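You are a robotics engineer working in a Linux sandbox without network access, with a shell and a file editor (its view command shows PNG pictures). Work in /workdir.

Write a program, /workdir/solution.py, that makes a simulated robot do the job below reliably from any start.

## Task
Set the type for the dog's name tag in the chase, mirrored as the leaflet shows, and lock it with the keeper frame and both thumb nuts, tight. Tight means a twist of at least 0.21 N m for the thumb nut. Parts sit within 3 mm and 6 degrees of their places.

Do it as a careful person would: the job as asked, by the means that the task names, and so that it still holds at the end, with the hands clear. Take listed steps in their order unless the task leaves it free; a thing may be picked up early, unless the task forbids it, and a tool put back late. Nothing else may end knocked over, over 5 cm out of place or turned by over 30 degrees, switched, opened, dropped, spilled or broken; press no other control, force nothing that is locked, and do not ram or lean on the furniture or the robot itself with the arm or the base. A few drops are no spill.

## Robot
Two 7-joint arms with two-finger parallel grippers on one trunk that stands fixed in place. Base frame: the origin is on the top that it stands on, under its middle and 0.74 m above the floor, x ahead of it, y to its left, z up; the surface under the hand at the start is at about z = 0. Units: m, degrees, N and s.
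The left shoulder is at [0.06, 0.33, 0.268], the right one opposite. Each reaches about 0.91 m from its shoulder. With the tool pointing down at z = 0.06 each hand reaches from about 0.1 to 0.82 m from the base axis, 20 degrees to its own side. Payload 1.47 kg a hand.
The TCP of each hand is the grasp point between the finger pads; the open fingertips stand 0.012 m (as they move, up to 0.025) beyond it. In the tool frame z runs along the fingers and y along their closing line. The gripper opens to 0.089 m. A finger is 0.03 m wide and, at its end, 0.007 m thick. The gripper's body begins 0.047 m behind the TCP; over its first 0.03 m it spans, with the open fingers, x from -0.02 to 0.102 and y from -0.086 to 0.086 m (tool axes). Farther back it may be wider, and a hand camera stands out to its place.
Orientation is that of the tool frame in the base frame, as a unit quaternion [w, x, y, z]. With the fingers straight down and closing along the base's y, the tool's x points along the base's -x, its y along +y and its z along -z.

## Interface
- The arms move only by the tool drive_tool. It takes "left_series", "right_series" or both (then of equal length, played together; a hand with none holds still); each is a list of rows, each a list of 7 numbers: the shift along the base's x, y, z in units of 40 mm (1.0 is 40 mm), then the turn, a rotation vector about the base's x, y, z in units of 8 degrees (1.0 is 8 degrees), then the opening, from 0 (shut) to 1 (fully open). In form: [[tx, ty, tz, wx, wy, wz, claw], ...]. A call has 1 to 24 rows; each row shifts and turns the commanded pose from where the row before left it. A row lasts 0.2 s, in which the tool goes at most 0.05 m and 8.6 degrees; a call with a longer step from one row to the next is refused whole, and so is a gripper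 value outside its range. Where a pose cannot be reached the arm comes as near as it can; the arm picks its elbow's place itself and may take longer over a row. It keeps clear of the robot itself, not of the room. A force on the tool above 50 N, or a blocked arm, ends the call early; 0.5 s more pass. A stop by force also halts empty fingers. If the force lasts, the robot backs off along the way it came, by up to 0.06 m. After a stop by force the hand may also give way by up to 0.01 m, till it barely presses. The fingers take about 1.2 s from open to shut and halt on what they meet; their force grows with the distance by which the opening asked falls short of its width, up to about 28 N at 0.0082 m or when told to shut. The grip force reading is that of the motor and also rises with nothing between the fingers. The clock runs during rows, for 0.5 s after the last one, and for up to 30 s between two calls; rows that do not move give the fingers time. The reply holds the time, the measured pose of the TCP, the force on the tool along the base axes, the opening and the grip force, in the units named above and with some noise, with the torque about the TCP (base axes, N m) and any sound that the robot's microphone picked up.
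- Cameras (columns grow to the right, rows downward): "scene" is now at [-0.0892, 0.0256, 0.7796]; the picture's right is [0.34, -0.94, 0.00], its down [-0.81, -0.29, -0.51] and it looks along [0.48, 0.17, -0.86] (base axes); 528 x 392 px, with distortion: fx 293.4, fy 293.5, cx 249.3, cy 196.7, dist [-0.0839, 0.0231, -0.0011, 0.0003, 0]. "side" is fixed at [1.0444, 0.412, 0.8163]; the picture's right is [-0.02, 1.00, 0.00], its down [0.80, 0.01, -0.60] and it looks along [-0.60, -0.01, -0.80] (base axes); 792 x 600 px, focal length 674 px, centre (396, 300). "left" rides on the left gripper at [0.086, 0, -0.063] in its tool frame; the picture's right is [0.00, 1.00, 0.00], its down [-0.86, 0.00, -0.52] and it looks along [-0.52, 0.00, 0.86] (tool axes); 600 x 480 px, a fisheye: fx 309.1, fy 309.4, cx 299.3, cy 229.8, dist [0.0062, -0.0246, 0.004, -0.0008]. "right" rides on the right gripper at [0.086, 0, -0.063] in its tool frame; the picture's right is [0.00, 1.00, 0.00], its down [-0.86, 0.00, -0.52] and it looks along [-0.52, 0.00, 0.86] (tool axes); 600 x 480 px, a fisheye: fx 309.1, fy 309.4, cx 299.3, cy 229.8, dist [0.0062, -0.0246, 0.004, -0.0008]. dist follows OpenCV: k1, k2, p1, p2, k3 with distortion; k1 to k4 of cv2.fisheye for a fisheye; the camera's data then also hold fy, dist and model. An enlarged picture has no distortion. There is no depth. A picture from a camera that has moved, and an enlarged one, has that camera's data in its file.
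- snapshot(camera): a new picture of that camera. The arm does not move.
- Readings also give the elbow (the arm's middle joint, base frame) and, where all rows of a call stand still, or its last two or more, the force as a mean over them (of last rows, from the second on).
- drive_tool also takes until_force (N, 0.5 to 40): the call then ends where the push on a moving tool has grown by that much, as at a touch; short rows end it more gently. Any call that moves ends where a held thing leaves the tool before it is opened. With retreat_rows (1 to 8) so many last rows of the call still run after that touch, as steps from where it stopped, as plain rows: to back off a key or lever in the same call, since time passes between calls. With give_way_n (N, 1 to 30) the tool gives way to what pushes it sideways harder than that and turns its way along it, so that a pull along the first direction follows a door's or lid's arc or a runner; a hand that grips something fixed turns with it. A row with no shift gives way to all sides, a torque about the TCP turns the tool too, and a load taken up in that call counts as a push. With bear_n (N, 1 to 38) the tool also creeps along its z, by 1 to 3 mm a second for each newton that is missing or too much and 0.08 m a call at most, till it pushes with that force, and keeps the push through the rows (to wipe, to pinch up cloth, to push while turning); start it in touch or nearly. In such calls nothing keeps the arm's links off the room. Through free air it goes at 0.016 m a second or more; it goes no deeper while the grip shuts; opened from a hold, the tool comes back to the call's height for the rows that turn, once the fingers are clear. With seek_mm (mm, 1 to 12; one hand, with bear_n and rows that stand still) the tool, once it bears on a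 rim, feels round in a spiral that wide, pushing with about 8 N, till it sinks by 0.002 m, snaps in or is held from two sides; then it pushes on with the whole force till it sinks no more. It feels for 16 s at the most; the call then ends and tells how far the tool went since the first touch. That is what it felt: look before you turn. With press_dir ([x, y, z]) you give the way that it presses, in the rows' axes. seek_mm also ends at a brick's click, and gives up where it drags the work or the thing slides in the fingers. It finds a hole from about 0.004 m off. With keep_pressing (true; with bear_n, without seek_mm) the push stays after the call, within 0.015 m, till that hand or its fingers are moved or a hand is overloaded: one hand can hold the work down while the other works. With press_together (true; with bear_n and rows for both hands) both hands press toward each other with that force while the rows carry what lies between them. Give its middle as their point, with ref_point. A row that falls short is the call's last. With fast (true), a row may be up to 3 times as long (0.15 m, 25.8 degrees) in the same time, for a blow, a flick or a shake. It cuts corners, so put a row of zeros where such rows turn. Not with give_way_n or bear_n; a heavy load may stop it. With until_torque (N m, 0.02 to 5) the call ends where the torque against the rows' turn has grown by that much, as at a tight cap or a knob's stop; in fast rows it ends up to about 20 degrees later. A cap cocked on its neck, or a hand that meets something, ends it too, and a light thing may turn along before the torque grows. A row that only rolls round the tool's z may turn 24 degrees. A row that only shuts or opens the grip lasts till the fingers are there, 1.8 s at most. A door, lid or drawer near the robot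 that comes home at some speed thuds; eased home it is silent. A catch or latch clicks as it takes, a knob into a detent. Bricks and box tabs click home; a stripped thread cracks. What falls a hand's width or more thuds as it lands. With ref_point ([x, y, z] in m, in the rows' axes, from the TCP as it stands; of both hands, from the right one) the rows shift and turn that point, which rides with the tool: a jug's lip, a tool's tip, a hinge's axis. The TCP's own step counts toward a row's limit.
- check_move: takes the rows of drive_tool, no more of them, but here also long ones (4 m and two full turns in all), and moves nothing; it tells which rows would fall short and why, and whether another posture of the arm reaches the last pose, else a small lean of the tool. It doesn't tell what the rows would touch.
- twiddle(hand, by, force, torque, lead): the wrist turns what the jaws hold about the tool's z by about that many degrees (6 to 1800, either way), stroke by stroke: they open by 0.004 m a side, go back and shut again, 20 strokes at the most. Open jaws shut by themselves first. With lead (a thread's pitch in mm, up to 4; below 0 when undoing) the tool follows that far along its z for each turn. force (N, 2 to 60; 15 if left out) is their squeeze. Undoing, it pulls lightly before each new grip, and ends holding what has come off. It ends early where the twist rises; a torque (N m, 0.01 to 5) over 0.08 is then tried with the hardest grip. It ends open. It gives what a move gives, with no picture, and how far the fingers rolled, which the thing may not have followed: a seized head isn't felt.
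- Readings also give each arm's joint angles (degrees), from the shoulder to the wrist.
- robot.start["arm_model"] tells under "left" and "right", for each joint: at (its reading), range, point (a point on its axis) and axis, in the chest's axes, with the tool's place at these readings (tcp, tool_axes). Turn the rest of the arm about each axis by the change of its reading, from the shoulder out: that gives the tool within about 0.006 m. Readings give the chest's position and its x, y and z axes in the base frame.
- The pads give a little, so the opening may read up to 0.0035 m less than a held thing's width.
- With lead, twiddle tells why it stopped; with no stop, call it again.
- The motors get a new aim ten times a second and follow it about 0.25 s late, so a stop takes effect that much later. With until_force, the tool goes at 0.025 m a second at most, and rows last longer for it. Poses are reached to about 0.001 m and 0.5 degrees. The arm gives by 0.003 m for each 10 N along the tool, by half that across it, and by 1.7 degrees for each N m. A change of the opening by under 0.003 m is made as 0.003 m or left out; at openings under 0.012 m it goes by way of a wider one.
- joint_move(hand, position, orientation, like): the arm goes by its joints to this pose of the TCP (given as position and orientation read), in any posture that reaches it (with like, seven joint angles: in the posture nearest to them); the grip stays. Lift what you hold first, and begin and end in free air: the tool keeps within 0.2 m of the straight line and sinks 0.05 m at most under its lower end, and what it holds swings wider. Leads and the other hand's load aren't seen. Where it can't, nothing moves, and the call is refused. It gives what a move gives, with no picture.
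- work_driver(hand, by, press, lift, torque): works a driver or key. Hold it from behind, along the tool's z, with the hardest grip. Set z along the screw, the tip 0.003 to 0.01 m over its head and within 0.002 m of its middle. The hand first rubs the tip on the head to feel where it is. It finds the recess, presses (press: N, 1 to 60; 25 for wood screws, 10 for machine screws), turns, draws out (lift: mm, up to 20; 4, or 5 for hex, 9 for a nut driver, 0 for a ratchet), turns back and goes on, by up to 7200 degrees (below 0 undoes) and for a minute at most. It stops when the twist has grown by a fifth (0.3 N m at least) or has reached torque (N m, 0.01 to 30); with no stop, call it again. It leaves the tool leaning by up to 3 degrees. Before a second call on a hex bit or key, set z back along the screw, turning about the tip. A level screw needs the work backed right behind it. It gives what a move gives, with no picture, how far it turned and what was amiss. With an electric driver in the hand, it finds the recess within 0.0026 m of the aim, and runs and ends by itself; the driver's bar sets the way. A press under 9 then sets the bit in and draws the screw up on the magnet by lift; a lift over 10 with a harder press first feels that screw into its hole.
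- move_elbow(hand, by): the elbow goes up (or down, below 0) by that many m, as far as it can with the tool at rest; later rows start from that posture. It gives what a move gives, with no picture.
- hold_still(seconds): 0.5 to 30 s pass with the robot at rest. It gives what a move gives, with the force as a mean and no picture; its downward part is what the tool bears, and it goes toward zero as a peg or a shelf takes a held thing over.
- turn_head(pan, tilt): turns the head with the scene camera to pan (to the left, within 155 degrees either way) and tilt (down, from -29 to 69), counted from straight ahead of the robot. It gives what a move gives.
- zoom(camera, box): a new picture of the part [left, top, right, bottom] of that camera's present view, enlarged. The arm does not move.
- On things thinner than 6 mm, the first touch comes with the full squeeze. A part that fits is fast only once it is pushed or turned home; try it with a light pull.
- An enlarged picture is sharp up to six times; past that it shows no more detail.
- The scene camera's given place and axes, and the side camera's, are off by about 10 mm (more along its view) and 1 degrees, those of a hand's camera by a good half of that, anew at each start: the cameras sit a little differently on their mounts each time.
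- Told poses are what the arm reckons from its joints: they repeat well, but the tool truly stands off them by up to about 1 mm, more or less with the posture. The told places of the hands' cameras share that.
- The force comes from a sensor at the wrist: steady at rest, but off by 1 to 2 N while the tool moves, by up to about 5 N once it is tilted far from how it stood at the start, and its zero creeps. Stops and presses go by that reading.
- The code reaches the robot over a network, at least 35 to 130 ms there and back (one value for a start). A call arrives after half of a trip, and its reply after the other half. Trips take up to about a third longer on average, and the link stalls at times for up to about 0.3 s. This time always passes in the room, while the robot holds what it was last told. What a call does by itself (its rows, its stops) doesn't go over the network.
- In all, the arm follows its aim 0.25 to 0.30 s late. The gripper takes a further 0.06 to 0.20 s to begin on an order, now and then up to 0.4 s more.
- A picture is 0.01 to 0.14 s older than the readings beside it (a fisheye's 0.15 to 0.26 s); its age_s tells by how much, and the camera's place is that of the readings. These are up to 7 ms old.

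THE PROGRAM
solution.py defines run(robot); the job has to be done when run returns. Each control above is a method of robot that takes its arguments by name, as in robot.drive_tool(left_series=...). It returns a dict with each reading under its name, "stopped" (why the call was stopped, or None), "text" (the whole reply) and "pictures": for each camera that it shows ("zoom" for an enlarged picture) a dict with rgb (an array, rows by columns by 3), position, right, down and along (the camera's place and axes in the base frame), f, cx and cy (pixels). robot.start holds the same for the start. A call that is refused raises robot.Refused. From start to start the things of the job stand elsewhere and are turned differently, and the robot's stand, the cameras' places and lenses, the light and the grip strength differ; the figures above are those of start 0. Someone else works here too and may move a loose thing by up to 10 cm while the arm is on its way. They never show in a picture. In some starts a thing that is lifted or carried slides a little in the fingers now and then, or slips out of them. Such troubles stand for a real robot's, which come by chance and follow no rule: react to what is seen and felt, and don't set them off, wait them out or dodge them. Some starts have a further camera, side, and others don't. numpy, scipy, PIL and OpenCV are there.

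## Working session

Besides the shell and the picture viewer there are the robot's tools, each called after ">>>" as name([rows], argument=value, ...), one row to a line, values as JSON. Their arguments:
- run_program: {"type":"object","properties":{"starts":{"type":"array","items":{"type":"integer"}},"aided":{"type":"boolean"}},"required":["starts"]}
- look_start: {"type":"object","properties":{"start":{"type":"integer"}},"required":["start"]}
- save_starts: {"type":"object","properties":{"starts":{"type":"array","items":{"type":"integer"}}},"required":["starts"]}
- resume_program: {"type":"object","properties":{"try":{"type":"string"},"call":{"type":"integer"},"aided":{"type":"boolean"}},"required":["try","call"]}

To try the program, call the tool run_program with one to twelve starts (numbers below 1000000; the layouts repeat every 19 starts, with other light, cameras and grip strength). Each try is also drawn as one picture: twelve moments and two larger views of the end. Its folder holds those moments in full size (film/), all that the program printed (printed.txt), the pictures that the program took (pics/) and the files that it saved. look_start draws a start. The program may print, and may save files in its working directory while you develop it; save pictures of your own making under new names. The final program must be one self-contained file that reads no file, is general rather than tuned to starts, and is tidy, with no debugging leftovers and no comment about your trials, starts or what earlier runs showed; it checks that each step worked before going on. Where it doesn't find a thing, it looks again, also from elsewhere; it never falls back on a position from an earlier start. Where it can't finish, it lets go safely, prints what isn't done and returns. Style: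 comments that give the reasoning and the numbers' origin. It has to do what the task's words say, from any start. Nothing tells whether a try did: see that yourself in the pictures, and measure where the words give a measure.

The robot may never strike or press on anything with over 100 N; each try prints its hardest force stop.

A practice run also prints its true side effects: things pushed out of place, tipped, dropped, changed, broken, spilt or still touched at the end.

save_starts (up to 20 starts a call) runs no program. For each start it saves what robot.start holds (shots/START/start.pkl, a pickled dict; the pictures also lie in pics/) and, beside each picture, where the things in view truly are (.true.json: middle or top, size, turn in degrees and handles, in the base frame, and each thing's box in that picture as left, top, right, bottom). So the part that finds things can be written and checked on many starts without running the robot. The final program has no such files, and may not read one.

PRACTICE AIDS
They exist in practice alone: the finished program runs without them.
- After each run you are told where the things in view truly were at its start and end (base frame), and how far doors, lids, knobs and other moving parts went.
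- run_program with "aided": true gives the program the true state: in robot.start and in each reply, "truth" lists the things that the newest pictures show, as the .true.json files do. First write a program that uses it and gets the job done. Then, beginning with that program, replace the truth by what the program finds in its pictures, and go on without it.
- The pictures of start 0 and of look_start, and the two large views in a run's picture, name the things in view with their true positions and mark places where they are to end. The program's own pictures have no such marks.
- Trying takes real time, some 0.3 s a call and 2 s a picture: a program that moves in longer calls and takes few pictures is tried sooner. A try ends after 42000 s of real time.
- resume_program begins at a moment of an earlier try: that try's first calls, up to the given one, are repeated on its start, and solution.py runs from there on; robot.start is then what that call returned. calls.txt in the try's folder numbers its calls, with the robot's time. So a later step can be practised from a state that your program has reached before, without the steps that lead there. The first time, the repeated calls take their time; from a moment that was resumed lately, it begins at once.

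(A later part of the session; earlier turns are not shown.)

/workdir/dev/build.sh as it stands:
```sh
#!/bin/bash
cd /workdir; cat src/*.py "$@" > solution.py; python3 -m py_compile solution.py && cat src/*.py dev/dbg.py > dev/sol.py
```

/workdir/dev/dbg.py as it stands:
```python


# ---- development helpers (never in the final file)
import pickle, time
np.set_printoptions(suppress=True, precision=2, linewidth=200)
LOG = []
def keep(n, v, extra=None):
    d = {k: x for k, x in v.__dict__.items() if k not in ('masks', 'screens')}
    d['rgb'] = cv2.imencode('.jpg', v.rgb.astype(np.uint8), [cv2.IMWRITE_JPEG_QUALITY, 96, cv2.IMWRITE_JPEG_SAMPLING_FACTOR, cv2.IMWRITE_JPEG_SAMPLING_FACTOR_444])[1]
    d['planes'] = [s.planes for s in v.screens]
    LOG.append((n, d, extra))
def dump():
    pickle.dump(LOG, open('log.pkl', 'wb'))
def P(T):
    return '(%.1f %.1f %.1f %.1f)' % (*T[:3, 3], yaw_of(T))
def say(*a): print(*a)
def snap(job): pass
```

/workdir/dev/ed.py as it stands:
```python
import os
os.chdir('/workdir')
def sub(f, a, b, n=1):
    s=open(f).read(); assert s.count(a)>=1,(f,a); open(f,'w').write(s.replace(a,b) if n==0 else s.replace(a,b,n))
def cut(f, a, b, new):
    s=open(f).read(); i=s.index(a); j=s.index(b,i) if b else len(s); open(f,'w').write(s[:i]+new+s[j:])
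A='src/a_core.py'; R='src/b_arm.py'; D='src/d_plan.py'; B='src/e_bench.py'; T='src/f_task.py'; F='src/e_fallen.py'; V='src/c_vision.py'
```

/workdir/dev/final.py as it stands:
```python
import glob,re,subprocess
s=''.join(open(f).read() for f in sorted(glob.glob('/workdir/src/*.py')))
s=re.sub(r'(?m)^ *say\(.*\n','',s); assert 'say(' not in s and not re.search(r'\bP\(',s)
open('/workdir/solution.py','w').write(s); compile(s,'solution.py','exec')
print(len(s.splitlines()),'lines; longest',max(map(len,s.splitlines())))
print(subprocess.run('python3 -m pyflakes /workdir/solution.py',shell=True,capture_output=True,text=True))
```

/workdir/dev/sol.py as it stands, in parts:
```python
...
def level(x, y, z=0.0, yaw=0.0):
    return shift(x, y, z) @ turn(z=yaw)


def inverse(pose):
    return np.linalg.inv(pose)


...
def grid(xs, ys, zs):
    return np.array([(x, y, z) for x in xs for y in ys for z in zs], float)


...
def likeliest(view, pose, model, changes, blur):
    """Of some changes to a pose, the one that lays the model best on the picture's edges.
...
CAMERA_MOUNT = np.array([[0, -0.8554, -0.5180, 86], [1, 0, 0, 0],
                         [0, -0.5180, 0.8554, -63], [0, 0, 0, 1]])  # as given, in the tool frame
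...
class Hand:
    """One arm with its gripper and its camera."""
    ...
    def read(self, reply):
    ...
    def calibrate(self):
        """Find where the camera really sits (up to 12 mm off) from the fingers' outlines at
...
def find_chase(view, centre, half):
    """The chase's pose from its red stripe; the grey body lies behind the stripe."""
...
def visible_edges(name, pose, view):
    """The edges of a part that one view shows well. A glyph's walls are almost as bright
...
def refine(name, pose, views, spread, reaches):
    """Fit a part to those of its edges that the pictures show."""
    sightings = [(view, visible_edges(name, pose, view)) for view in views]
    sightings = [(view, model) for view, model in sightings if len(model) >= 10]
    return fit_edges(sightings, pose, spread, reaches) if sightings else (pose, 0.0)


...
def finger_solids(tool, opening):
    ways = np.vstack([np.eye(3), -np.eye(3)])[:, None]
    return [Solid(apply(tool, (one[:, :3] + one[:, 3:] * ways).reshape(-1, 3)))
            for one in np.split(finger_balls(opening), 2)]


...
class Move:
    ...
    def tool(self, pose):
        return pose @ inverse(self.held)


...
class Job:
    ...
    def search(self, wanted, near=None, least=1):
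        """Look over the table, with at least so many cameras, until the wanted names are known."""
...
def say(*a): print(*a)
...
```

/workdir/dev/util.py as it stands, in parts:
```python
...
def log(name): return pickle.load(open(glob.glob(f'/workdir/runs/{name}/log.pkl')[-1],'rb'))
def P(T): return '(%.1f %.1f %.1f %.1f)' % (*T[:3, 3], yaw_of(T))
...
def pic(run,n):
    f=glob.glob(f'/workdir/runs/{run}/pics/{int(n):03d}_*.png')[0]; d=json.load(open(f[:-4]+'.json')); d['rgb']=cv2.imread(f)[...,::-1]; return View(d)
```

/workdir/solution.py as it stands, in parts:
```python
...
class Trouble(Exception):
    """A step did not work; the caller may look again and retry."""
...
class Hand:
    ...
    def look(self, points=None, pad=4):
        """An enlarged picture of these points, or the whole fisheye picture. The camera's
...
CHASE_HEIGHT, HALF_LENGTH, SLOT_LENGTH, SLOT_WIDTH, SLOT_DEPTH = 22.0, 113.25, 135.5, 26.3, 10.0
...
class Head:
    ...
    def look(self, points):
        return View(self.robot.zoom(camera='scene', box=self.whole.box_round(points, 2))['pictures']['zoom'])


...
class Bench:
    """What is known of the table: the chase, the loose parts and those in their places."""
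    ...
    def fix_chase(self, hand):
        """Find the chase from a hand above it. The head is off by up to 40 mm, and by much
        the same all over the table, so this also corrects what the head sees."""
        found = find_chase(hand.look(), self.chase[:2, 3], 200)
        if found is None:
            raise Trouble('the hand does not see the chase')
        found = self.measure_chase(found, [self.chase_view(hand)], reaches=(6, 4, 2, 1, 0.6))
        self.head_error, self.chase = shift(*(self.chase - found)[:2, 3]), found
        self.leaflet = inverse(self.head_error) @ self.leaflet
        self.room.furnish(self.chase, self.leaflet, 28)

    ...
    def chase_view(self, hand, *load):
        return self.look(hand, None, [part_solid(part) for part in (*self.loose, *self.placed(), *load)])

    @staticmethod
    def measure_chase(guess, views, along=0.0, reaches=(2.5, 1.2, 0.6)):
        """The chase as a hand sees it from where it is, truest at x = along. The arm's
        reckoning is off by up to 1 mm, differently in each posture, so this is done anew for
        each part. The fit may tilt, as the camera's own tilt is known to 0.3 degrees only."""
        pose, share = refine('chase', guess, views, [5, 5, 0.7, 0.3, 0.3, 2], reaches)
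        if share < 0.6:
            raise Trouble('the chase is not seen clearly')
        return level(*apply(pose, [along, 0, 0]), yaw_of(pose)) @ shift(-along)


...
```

View /workdir/dev/v.png

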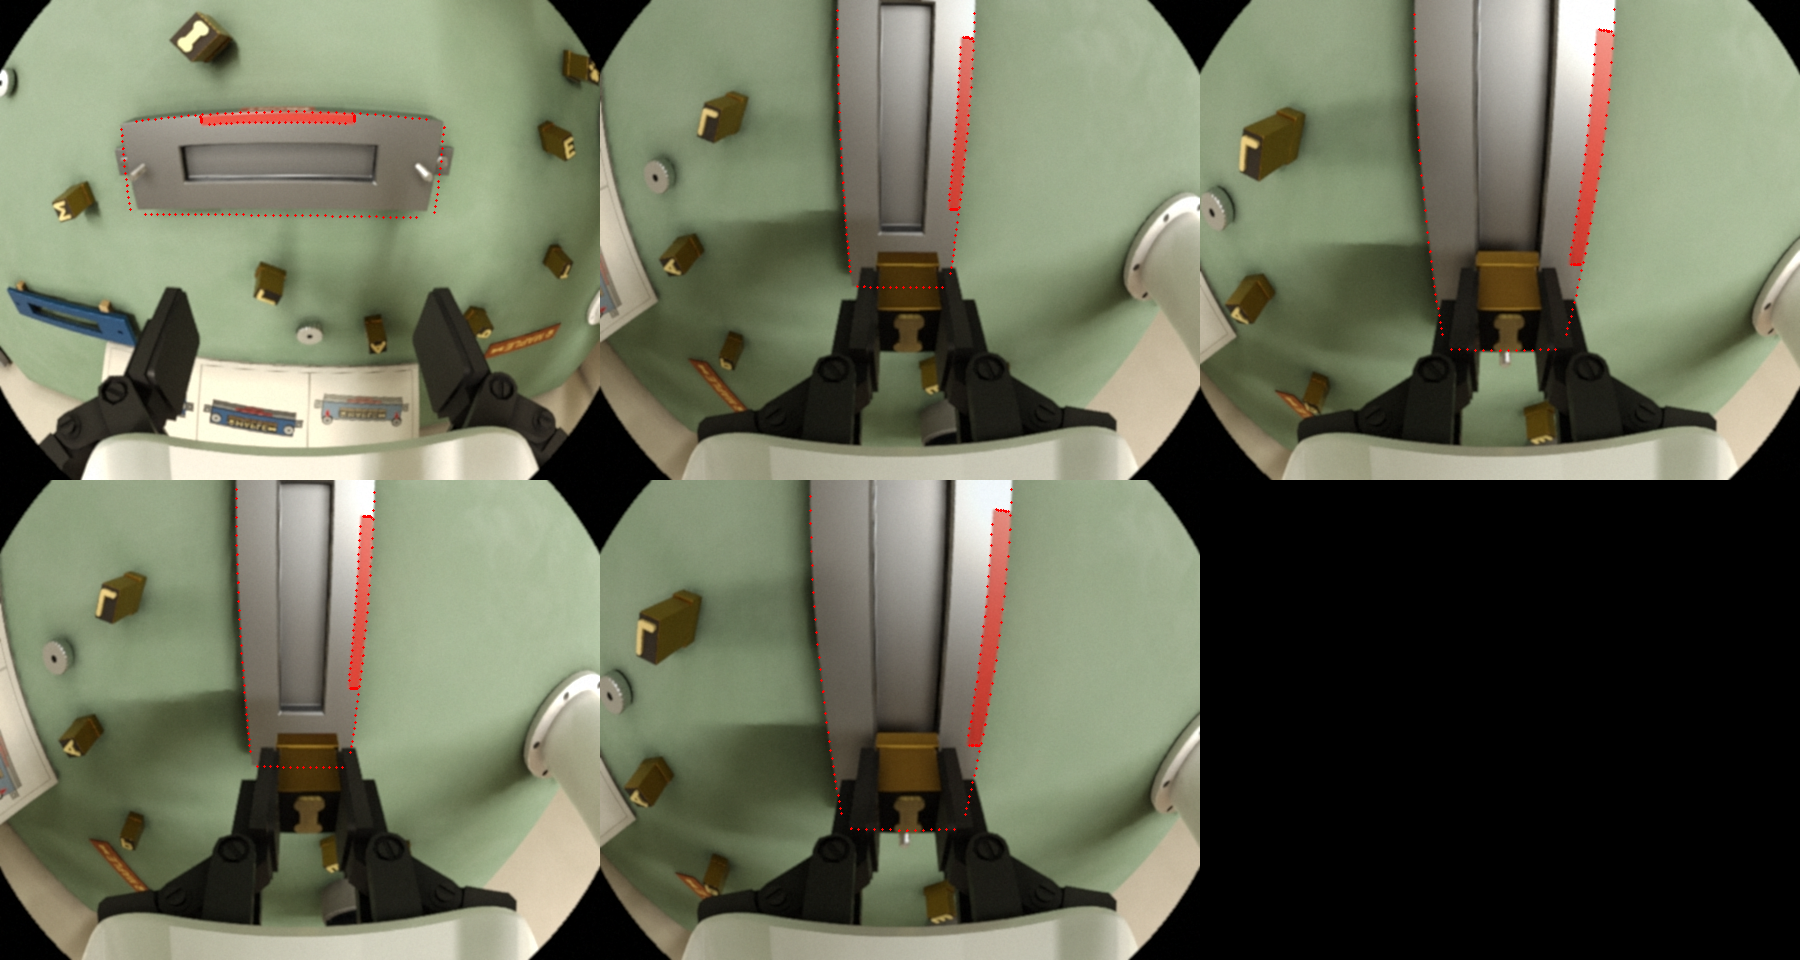

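```bash
cd /workdir && sed -n 1,60p dev/r5.py | cut -c1-260; for d in runs/04[357]_start*; do echo $d $(grep -m1 ' chase (' $d/say.txt | sed 's/.*chase//' | cut -c1-30) $(grep '   chase (' $d/say.txt | sed -n '2p;8p' | sed 's/.*chase//'); done
```

```text
import traceback, sys, io, os, json, re
def run(robot):
    global say
    t=time.time(); out=open('say.txt','w'); now=[0]; calls=[0]
    cfg=json.load(open('/workdir/dev/cfg.json')); start=re.search(r'start(\d+)',os.getcwd()).group(1)
    def say(*a): print('[%d %.0fs L%d]'%(calls[0],now[0],len(LOG)),*a,file=out,flush=True)
    class Spy:
        Refused=robot.Refused; start=robot.start
        def __getattr__(s,k):
            def f(**kw):
                calls[0]+=1
                try: r=getattr(robot,k)(**kw)
                except robot.Refused as e: calls[0]-=1; say('  REFUSED',k,str(e)[:150],{a:np.round(b,3).tolist() for a,b in kw.items() if a in('like','position','orientation')}); raise
                now[0]=r.get('time_s',now[0])
                if r.get('heard'): say('  SOUND',k,r['heard'])
                if r.get('stopped') and 'as much as was asked' not in r['stopped'] and 'amount asked' not in r['stopped']: say('  STOP',k,r['stopped'][:150])
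                return r
            return f
    spy=Spy()
    _look=Bench.look
    def look(self,hand,*a):
        v=_look(self,hand,*a); keep('/'.join(sys._getframe(k).f_code.co_name for k in (1,2,3)),v,hand.pose); return v
    Bench.look=look
    _init=Trouble.__init__
    def init(s,*a): _init(s,*a); say('  TROUBLE',*a)
    Trouble.__init__=init
    CL={c.__name__:c for c in (Job,Hand,Kinematics,Room,Bench,Head,Planner,Part,Solid,Move,Grasp)}
    class Pk(pickle.Pickler):
        def persistent_id(s,o):
            if o is spy: return 'robot'
            if isinstance(o,type) and o.__name__ in CL: return o.__name__
            if isinstance(o,View): keep('',o); return LOG.pop()[1]
    class Up(pickle.Unpickler):
        def persistent_load(s,p):
            if isinstance(p,str): return spy if p=='robot' else CL[p]
            v=View.__new__(View); v.__dict__.update(p); v.screens=[]; v.rgb=cv2.imdecode(v.rgb,1).astype(np.float32); return v
    _adv=Job.advance
    def adv(self):
        Pk(open('state_%d.pkl'%calls[0],'wb')).dump(self); say('ADV',len(self.bench.seated),'lost' if self.bench.lost else '', 'doubt' if self.doubt else ''); return _adv(self)
    Job.advance=adv
    # deliberate drops, to try the recovery: [step, moment, tilt]
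    drops=cfg.get('drops',{}).get(start,[]); rng=np.random.default_rng(int(start))
    def maybe(self,move,moment,place=None):
        for d in drops:
            if d[0]==len(self.bench.seated) and d[1]==moment:
                drops.remove(d); h=move.hand
                if place is not None:
                    goal=move.tool(self.bench.chase@shift(z=RISE)@place)
                    if moment=='mid': goal=shift(*(self.bench.chase[:3,:3]@[d[3],d[4],0]))@goal
                    self.travel(h,goal,move.load)
                a=rng.uniform(0,6.28); c=shift(*(move.pose@centre_of(move.name))[:3,3])
                h.move(shift(z=d[2]/3)@h.pose,shift(z=d[2]/3)@c@turn(d[2]*np.cos(a),d[2]*np.sin(a))@inverse(c)@h.pose)
                say('  DROP',d); h.grip(move.grasp.opening+10); h.rest(4); h.grip(0); raise Trouble('dropped on purpose')
    _pick=Job.pick
    def pick(self,part,move,v):
        _pick(self,part,move,v)
        if move.final:
            maybe(self,move,'lift'); place=inverse(self.bench.chase)@move.goal; maybe(self,move,'hover',place); maybe(self,move,'mid',place)
    Job.pick=pick
    _low=Job.lower_into
runs/043_start48 (320.4 -203.3 22.3 -44.9) (50 (319.3 -203.6 21.1 -44.8) (318.8 -203.7 21.2 -44.9)
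runs/043_start49 (320.7 -202.4 22.5 -45.0) (44 (319.9 -203.8 22.2 -45.1) (320.7 -204.2 22.2 -45.1)
runs/043_start50 (320.4 -203.6 22.0 -45.1) (50 (319.8 -203.9 21.6 -45.2) (320.3 -204.0 21.6 -45.2)
runs/043_start51 (320.9 -203.0 23.0 -44.9) (50 (320.7 -203.9 22.5 -45.0) (320.9 -204.1 22.3 -44.9)
runs/043_start52 (620.6 -68.7 21.9 -0.1) (746. (620.6 -68.1 21.9 -0.2) (619.5 -68.6 22.1 -0.1)
runs/043_start53 (320.6 -203.4 22.5 -45.0) (51 (319.5 -203.6 21.4 -45.1) (320.3 -203.9 22.1 -45.0)
runs/043_start54 (249.2 -203.9 21.9 -45.0) (43 (248.9 -204.2 22.1 -45.0) (248.7 -204.7 21.9 -45.2)
runs/043_start55 (319.4 -202.5 21.9 -44.9) (46 (319.9 -203.9 22.0 -45.1) (320.5 -203.8 21.7 -45.3)
runs/045_start56 (320.2 -202.8 22.4 -44.9) (44 (320.0 -203.9 22.1 -45.0) (320.4 -204.1 22.1 -45.1)
runs/045_start57 (362.4 245.8 22.4 -135.0) (52 (362.3 245.9 22.1 -135.1) (361.9 245.6 22.0 -135.1)
runs/045_start58 (249.4 -203.2 22.0 -44.9) (46 (249.4 -203.6 22.1 -45.0) (249.6 -203.8 22.2 -45.0)
runs/045_start59 (362.7 245.7 21.9 -135.0) (51 (362.1 245.8 21.8 -135.1) (361.9 245.5 21.6 -135.1)
runs/045_start60 (362.0 246.1 21.6 -134.8) (56 (361.7 245.8 21.6 -134.9) (361.4 246.1 21.4 -134.9)
runs/045_start61 (520.0 -67.3 22.0 -0.1) (633. (520.0 -67.9 22.0 0.0) (520.1 -68.0 21.6 -0.0)
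runs/045_start62 (249.4 -203.0 21.5 -44.9) (47 (249.4 -203.6 21.6 -45.0) (249.3 -204.0 21.6 -45.2)
runs/045_start63 (319.9 -202.8 22.4 -44.9) (53
runs/045_start64 (362.5 245.4 22.0 -135.0) (52 (361.8 245.7 21.7 -135.0) (361.6 245.8 21.6 -135.1)
runs/045_start65 (319.8 -202.9 21.4 -45.1) (52 (319.6 -204.2 21.2 -45.1) (319.5 -203.1 22.3 -45.1)
runs/045_start66 (363.2 246.0 22.3 -134.9) (48 (362.1 246.3 22.1 -135.0) (362.1 245.7 21.9 -135.0)
runs/045_start67 (320.8 -202.3 22.1 -44.8) (49 (320.8 -202.8 21.9 -44.9) (319.1 -204.2 22.6 -45.3)
runs/047_start68 (320.0 -202.6 21.5 -45.0) (45 (319.7 -203.0 21.0 -45.0) (319.7 -203.3 20.6 -45.0)
runs/047_start69 (319.9 -203.3 21.9 -44.9) (49 (320.3 -203.5 21.7 -45.0) (319.7 -203.5 21.5 -45.0)
runs/047_start70 (319.9 -202.8 22.1 -45.0) (50 (319.8 -203.9 22.0 -45.1) (319.9 -203.8 21.9 -45.1)
runs/047_start71 (620.3 -68.7 22.4 0.1) (752.3 (619.8 -68.8 21.8 -0.2) (620.2 -68.3 21.6 -0.3)
runs/047_start72 (320.4 -203.2 22.4 -44.8) (51 (319.9 -203.7 21.9 -45.1) (320.5 -204.4 22.5 -45.0)
runs/047_start73 (249.6 -203.0 21.7 -45.0) (43 (249.5 -203.6 22.0 -45.0) (249.5 -203.8 21.7 -45.1)
runs/047_start74 (319.7 -202.9 22.3 -44.9) (47 (320.1 -203.3 22.3 -44.9) (320.1 -203.6 21.9 -45.0)
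runs/047_start75 (320.0 -203.3 22.2 -44.9) (46 (320.0 -203.6 21.9 -45.1) (319.8 -203.6 21.5 -45.0)
runs/047_start76 (362.7 245.5 22.1 -135.1) (51 (361.7 245.7 21.6 -135.2) (361.9 245.6 21.8 -135.1)
runs/047_start77 (249.6 -203.4 21.6 -44.9) (47 (249.2 -203.4 21.6 -45.0) (249.3 -203.7 21.4 -44.9)
runs/047_start78 (362.5 245.8 22.1 -134.9) (51 (362.3 246.0 21.8 -135.0) (362.0 245.8 21.5 -135.1)
runs/047_start79 (361.9 245.9 21.9 -134.8) (55 (361.7 245.9 21.7 -135.0) (361.2 245.8 21.6 -134.9)
```

```bash
cd /workdir/dev && cat > chase_cases.py <<'E'
from util import *
def mount_from(run,ns):
    h=Hand.__new__(Hand); it=iter(ns); h.pose=np.eye(4)
    def grip(o): h.opening=o
    h.grip=grip; h.look=lambda *a,**k: pic(run,next(it))
    s=h.calibrate(); return h.mount,s
def cal(run,n,mount):
    v=pic(run,n); tool=v.pose@inverse(CAMERA_MOUNT); v.pose=tool@mount; v.tool=tool; return v
if __name__=='__main__':
    run='051_start84'; m,s=mount_from(run,(10,11,13)); print(s,(inverse(CAMERA_MOUNT)@m)[:3,3])
    v=cal(run,32,m); g=find_chase(v,[320,-203],200); v=cal(run,33,m); v.screens=finger_solids(v.tool,88.8)
    print('rough',P(g)); pose,share=refine('chase',g,[v],[5,5,.7,.3,.3,2],(6,4,2,1,.6)); print(P(pose),share)
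    first=pose
    for ns in ((143,),(143,146),(173,),(173,176)):
        vs=[cal(run,n,m) for n in ns]
        for w in vs: w.screens=finger_solids(w.tool,21.8)
        for g in first,level(320,-203.5,22,-45):
            pose,share=refine('chase',g,vs,[5,5,.7,.3,.3,2],(2.5,1.2,.6)); print(ns,P(pose),round(share,2))
    L=log('047_start79'); print([n for n,_,_ in L[:12]])
E
python3 chase_cases.py
```

```text
1.0 [-4.21  1.52 -3.94]
rough (318.8 -205.2 22.0 -45.0)
(318.1 -206.2 28.4 -45.0) 0.831081081081081
(143,) (319.4 -206.2 25.0 -45.0) 0.86
(143,) (320.0 -205.3 22.3 -45.0) 0.94
(143, 146) (319.6 -205.1 22.3 -45.0) 0.95
(143, 146) (319.6 -205.0 22.2 -45.0) 0.94
(173,) (319.3 -205.8 25.3 -45.0) 0.86
(173,) (319.9 -204.9 22.6 -45.1) 0.93
(173, 176) (319.9 -204.9 22.2 -45.1) 0.93
(173, 176) (319.9 -204.9 22.2 -45.1) 0.93
['look/chase_view/fix_chase', 'look/look_round/line_up', 'look/close_look/look_round', 'look/close_look/grip_exactly', 'look/close_look/grip_exactly', 'look/close_look/check_hold', 'look/chase_view/look_at_place', 'look/close_look/check_hold', 'look/chase_view/look_at_place', 'look/close_look/check_hold', 'look/close_look/check_hold', 'look/close_look/sits']
```

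```bash
cd /workdir/dev && cp -r ../src ../src_bak6 && cat > chase_bench.py <<'E'
from chase_cases import *
import re,time
cases=[]
for d in sorted(glob.glob('/workdir/runs/04[2357]_start*')):
    L=log(d.split('/')[-1]); c=[x for x in L if x[0].endswith('fix_chase')]
    m=re.search(r'\] chase \(([-\d. ]+)\)',open(d+'/say.txt').read())
    if c and m: cases.append((d[-12:],mk(c[-1][1]),level(*map(float,m.group(1).split()))))
run='051_start84'; m,s=mount_from(run,(10,11,13)); v=cal(run,33,m); v.screens=finger_solids(v.tool,88.8); cases.append((run,v,level(320,-204,22,-45)))
rng=np.random.default_rng(0)
def old(v,g): return refine('chase',g,[v],[5,5,.7,.3,.3,2],(6,4,2,1,.6))
def new(v,g,reaches=(1.5,1,.6)):
    ch=[level(x,y,0,yaw) for x,y,yaw in grid(range(-8,9),range(-8,9),np.arange(-3,3.1,.5))]
    g=likeliest(v,g,visible_edges('chase',g,v),ch,.6)
    return refine('chase',g,[v],[5,5,.7,.3,.3,2],reaches)
def new2(v,g): return new(v,g,(2.5,1.2,.6))
for name,v,ref in cases:
    g0=find_chase(v,ref[:2,3],200); out=[]
    gs=[g0]+[ref@level(*rng.uniform(-6,6,2),0,rng.uniform(-2,2)) for _ in range(4)]
    for f in old,new,new2:
        r=[f(v,g) for g in gs]; out.append('%4.1f %.2f'%(max(np.linalg.norm((p-ref)[:3,3]) for p,s in r),min(s for p,s in r)))
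    print(name,P(inverse(ref)@g0),' | '.join(out))
E
time python3 chase_bench.py; cat /workdir/runs/04[2357]_start*/say.txt /workdir/runs/050*/say.txt | grep '   chase (' | sed 's/.*chase (//' | awk '{print $3}' | sort -n | awk '{a[NR]=$1} END{print NR,a[1],a[2],a[3],a[int(NR*.01)],a[int(NR*.99)],a[NR-2],a[NR-1],a[NR]}'; grep -c "chase is not seen" /workdir/runs/04[2357]_start*/say.txt | grep -v ':0'
```

```text
/042_start41 (-0.7 0.0 -0.1 -0.0)  0.0 1.00 |  0.0 1.00 |  0.0 1.00
/042_start42 (-1.0 0.0 -0.3 -0.0)  0.1 0.98 |  0.1 0.98 |  0.1 0.98
/042_start43 (-0.7 0.0 0.5 -0.1)  0.1 1.00 |  0.1 1.00 |  0.1 1.00
/042_start44 (-0.6 0.1 -0.2 -0.9)  0.1 0.99 |  0.1 0.99 |  0.1 0.99
/042_start45 (-0.2 -0.4 -0.1 -0.9)  0.1 0.99 |  0.1 0.99 |  0.1 0.99
/042_start46 (-0.7 0.0 0.1 -0.0)  0.0 0.99 |  0.0 0.99 |  0.0 0.99
/042_start47 (-0.4 0.0 -0.2 -0.0)  0.1 0.98 |  0.1 0.98 |  0.1 0.98
/042_start48 (-0.7 0.4 -0.1 -0.0)  7.1 0.45 |  0.1 0.97 |  0.1 0.97
/043_start48 (-0.4 0.0 -0.3 -0.1)  5.1 0.46 |  0.1 0.97 |  0.1 0.97
/043_start49 (-1.1 0.4 -0.5 -0.0)  0.1 0.99 |  0.1 0.99 |  0.1 0.99
/043_start50 (-0.1 -0.4 0.0 -1.1)  0.1 0.98 |  0.1 0.98 |  0.1 0.98
/043_start51 (-0.7 0.0 -1.0 -0.1)  0.1 0.99 |  0.1 0.99 |  0.1 0.99
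/043_start52 (-0.5 0.5 0.1 0.1)  0.2 0.97 |  0.1 0.97 |  0.1 0.97
/043_start53 (-1.1 0.0 -0.5 -0.0)  0.0 0.99 |  0.0 0.99 |  0.0 0.99
/043_start54 (-0.4 0.4 0.1 -0.0)  0.0 0.99 |  0.0 0.99 |  0.0 0.99
/043_start55 (-0.7 0.0 0.1 -0.1)  0.1 0.96 |  0.1 0.96 |  0.1 0.96
/045_start56 (-0.4 -0.3 -0.4 -0.1)  0.1 0.99 |  0.1 0.99 |  0.1 0.99
/045_start57 (-0.7 0.0 -0.4 -0.0)  0.1 0.99 |  0.1 0.99 |  0.1 0.99
/045_start58 (-0.7 0.0 0.0 -0.1)  0.0 1.00 |  0.0 1.00 |  0.0 1.00
/045_start59 (-0.7 0.0 0.1 -0.0)  0.1 0.99 |  0.1 0.99 |  0.1 0.99
/045_start60 (-0.4 0.4 0.4 -0.2)  0.1 1.00 |  0.1 1.00 |  0.1 1.00
/045_start61 (-1.0 0.5 0.0 0.1)  0.1 0.98 |  0.1 0.98 |  0.1 0.98
/045_start62 (-0.7 -0.3 0.5 -0.1)  0.1 0.99 |  0.1 0.99 |  0.1 0.99
/045_start63 (-0.4 -0.3 -0.4 -0.1)  0.1 0.99 |  0.1 0.99 |  0.1 0.99
/045_start64 (-0.7 0.4 0.0 -0.0)  0.0 0.98 |  0.0 0.98 |  0.0 0.98
/045_start65 (-0.7 0.4 0.6 0.1)  0.1 0.98 |  0.1 0.98 |  0.1 0.98
/045_start66 (-0.4 -0.3 -0.3 -0.1)  0.0 0.99 |  0.0 0.99 |  0.0 0.99
/045_start67 (-0.4 0.0 -0.1 -0.2)  0.1 0.97 |  0.1 0.97 |  0.1 0.97
/047_start68 (-0.4 0.4 0.5 -0.0)  0.0 0.99 |  0.0 0.99 |  0.0 0.99
/047_start69 (-0.7 0.0 0.1 -0.1)  5.8 0.37 |  0.1 0.97 |  0.1 0.97
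/047_start70 (-0.7 -0.3 -0.1 -0.0)  0.1 0.98 |  0.1 0.98 |  0.1 0.98
/047_start71 (0.0 0.5 -0.4 -0.1)  0.0 0.95 |  0.0 0.95 |  0.0 0.95
/047_start72 (-0.7 0.0 -0.4 -0.2)  0.1 0.99 |  0.1 0.99 |  0.1 0.99
/047_start73 (-0.7 0.0 0.3 -0.0)  0.0 0.98 |  0.0 0.98 |  0.0 0.98
/047_start74 (-0.4 -0.3 -0.3 -0.1)  0.1 0.98 |  0.1 0.98 |  0.1 0.98
/047_start75 (-1.1 0.0 -0.2 -0.1)  0.1 0.99 |  0.1 0.99 |  0.1 0.99
/047_start76 (-0.0 0.0 -0.1 0.1)  0.1 0.97 |  0.1 0.97 |  0.1 0.97
/047_start77 (-0.4 0.4 0.4 -0.1)  0.1 0.98 |  0.1 0.98 |  0.1 0.98
/047_start78 (0.1 -0.2 -0.1 -0.9)  0.0 0.98 |  0.0 0.98 |  0.0 0.98
/047_start79 (-0.4 0.0 0.1 -0.2)  0.0 0.99 |  0.0 0.99 |  0.0 0.99
051_start84 (0.0 -2.8 0.0 -0.0)  7.1 0.83 |  2.4 0.94 |  2.4 0.94
636 20.6 20.7 20.8 20.8 22.7 23.0 23.0 23.0
real	1m21.170s
user	1m15.828s
sys	0m4.610s
```

```bash
cd /workdir/dev && cat > e1.py <<'E'
from ed import *
sub(B,"""        found = find_chase(hand.look(), self.chase[:2, 3], 200)
        if found is None:
            raise Trouble('the hand does not see the chase')
        found = self.measure_chase(found, [self.chase_view(hand)], reaches=(6, 4, 2, 1, 0.6))
""","""        view = self.chase_view(hand)
        found = find_chase(view, self.chase[:2, 3], 200)
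        if found is None:
            raise Trouble('the hand does not see the chase')
        # The search keeps to the top's height; higher up, the edge of its shadow would fit too.
        changes = [level(x, y, 0, yaw) for x, y, yaw in grid(range(-8, 9), range(-8, 9), np.arange(-3, 3.1, 0.5))]
        found = self.measure_chase(likeliest(view, found, visible_edges('chase', found, view), changes, 0.6), [view])
""")
sub(B,"""    def measure_chase(guess, views, along=0.0, reaches=(2.5, 1.2, 0.6)):""","""    def measure_chase(guess, views, along=0.0):""")
sub(B,"""        pose, share = refine('chase', guess, views, [5, 5, 0.7, 0.3, 0.3, 2], reaches)
        if share < 0.6:
""","""        pose, share = refine('chase', guess, views, [5, 5, 0.7, 0.3, 0.3, 2], [2.5, 1.2, 0.6])
        if share < 0.6 or abs(pose[2, 3] - CHASE_HEIGHT) > 3:  # good fits are within 1.5 mm of it
""")
E
python3 e1.py && cd .. && dev/build.sh && cd dev && python3 - <<'E'
from chase_cases import *
run='051_start84'; m,s=mount_from(run,(10,11,13)); v=cal(run,33,m); v.screens=finger_solids(v.tool,88.8)
b=Bench.__new__(Bench); b.chase=level(330,-195,22,-45); b.leaflet=np.eye(4); b.chase_view=lambda h:v
class R: furnish=lambda *a:None
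b.room=R(); b.fix_chase(None); print(P(b.chase))
for ns in ((143,),(143,146),(173,),(173,176)):
    vs=[cal(run,n,m) for n in ns]
    for w in vs: w.screens=finger_solids(w.tool,21.8)
    print(ns,P(Bench.measure_chase(b.chase,vs,-55)))
E
cd .. && python3 dev/final.py && cp solution.py dev/final_v2.py
```

```text
(318.4 -205.7 22.6 -45.0)
(143,) (320.0 -205.3 21.9 -45.0)
(143, 146) (319.6 -205.0 22.1 -45.0)
(173,) (319.9 -204.9 22.2 -45.1)
(173, 176) (319.9 -204.9 22.0 -45.1)
2311 lines; longest 118
CompletedProcess(args='python3 -m pyflakes /workdir/solution.py', returncode=1, stdout='', stderr='
python3.13: No module named pyflakes\n')
```

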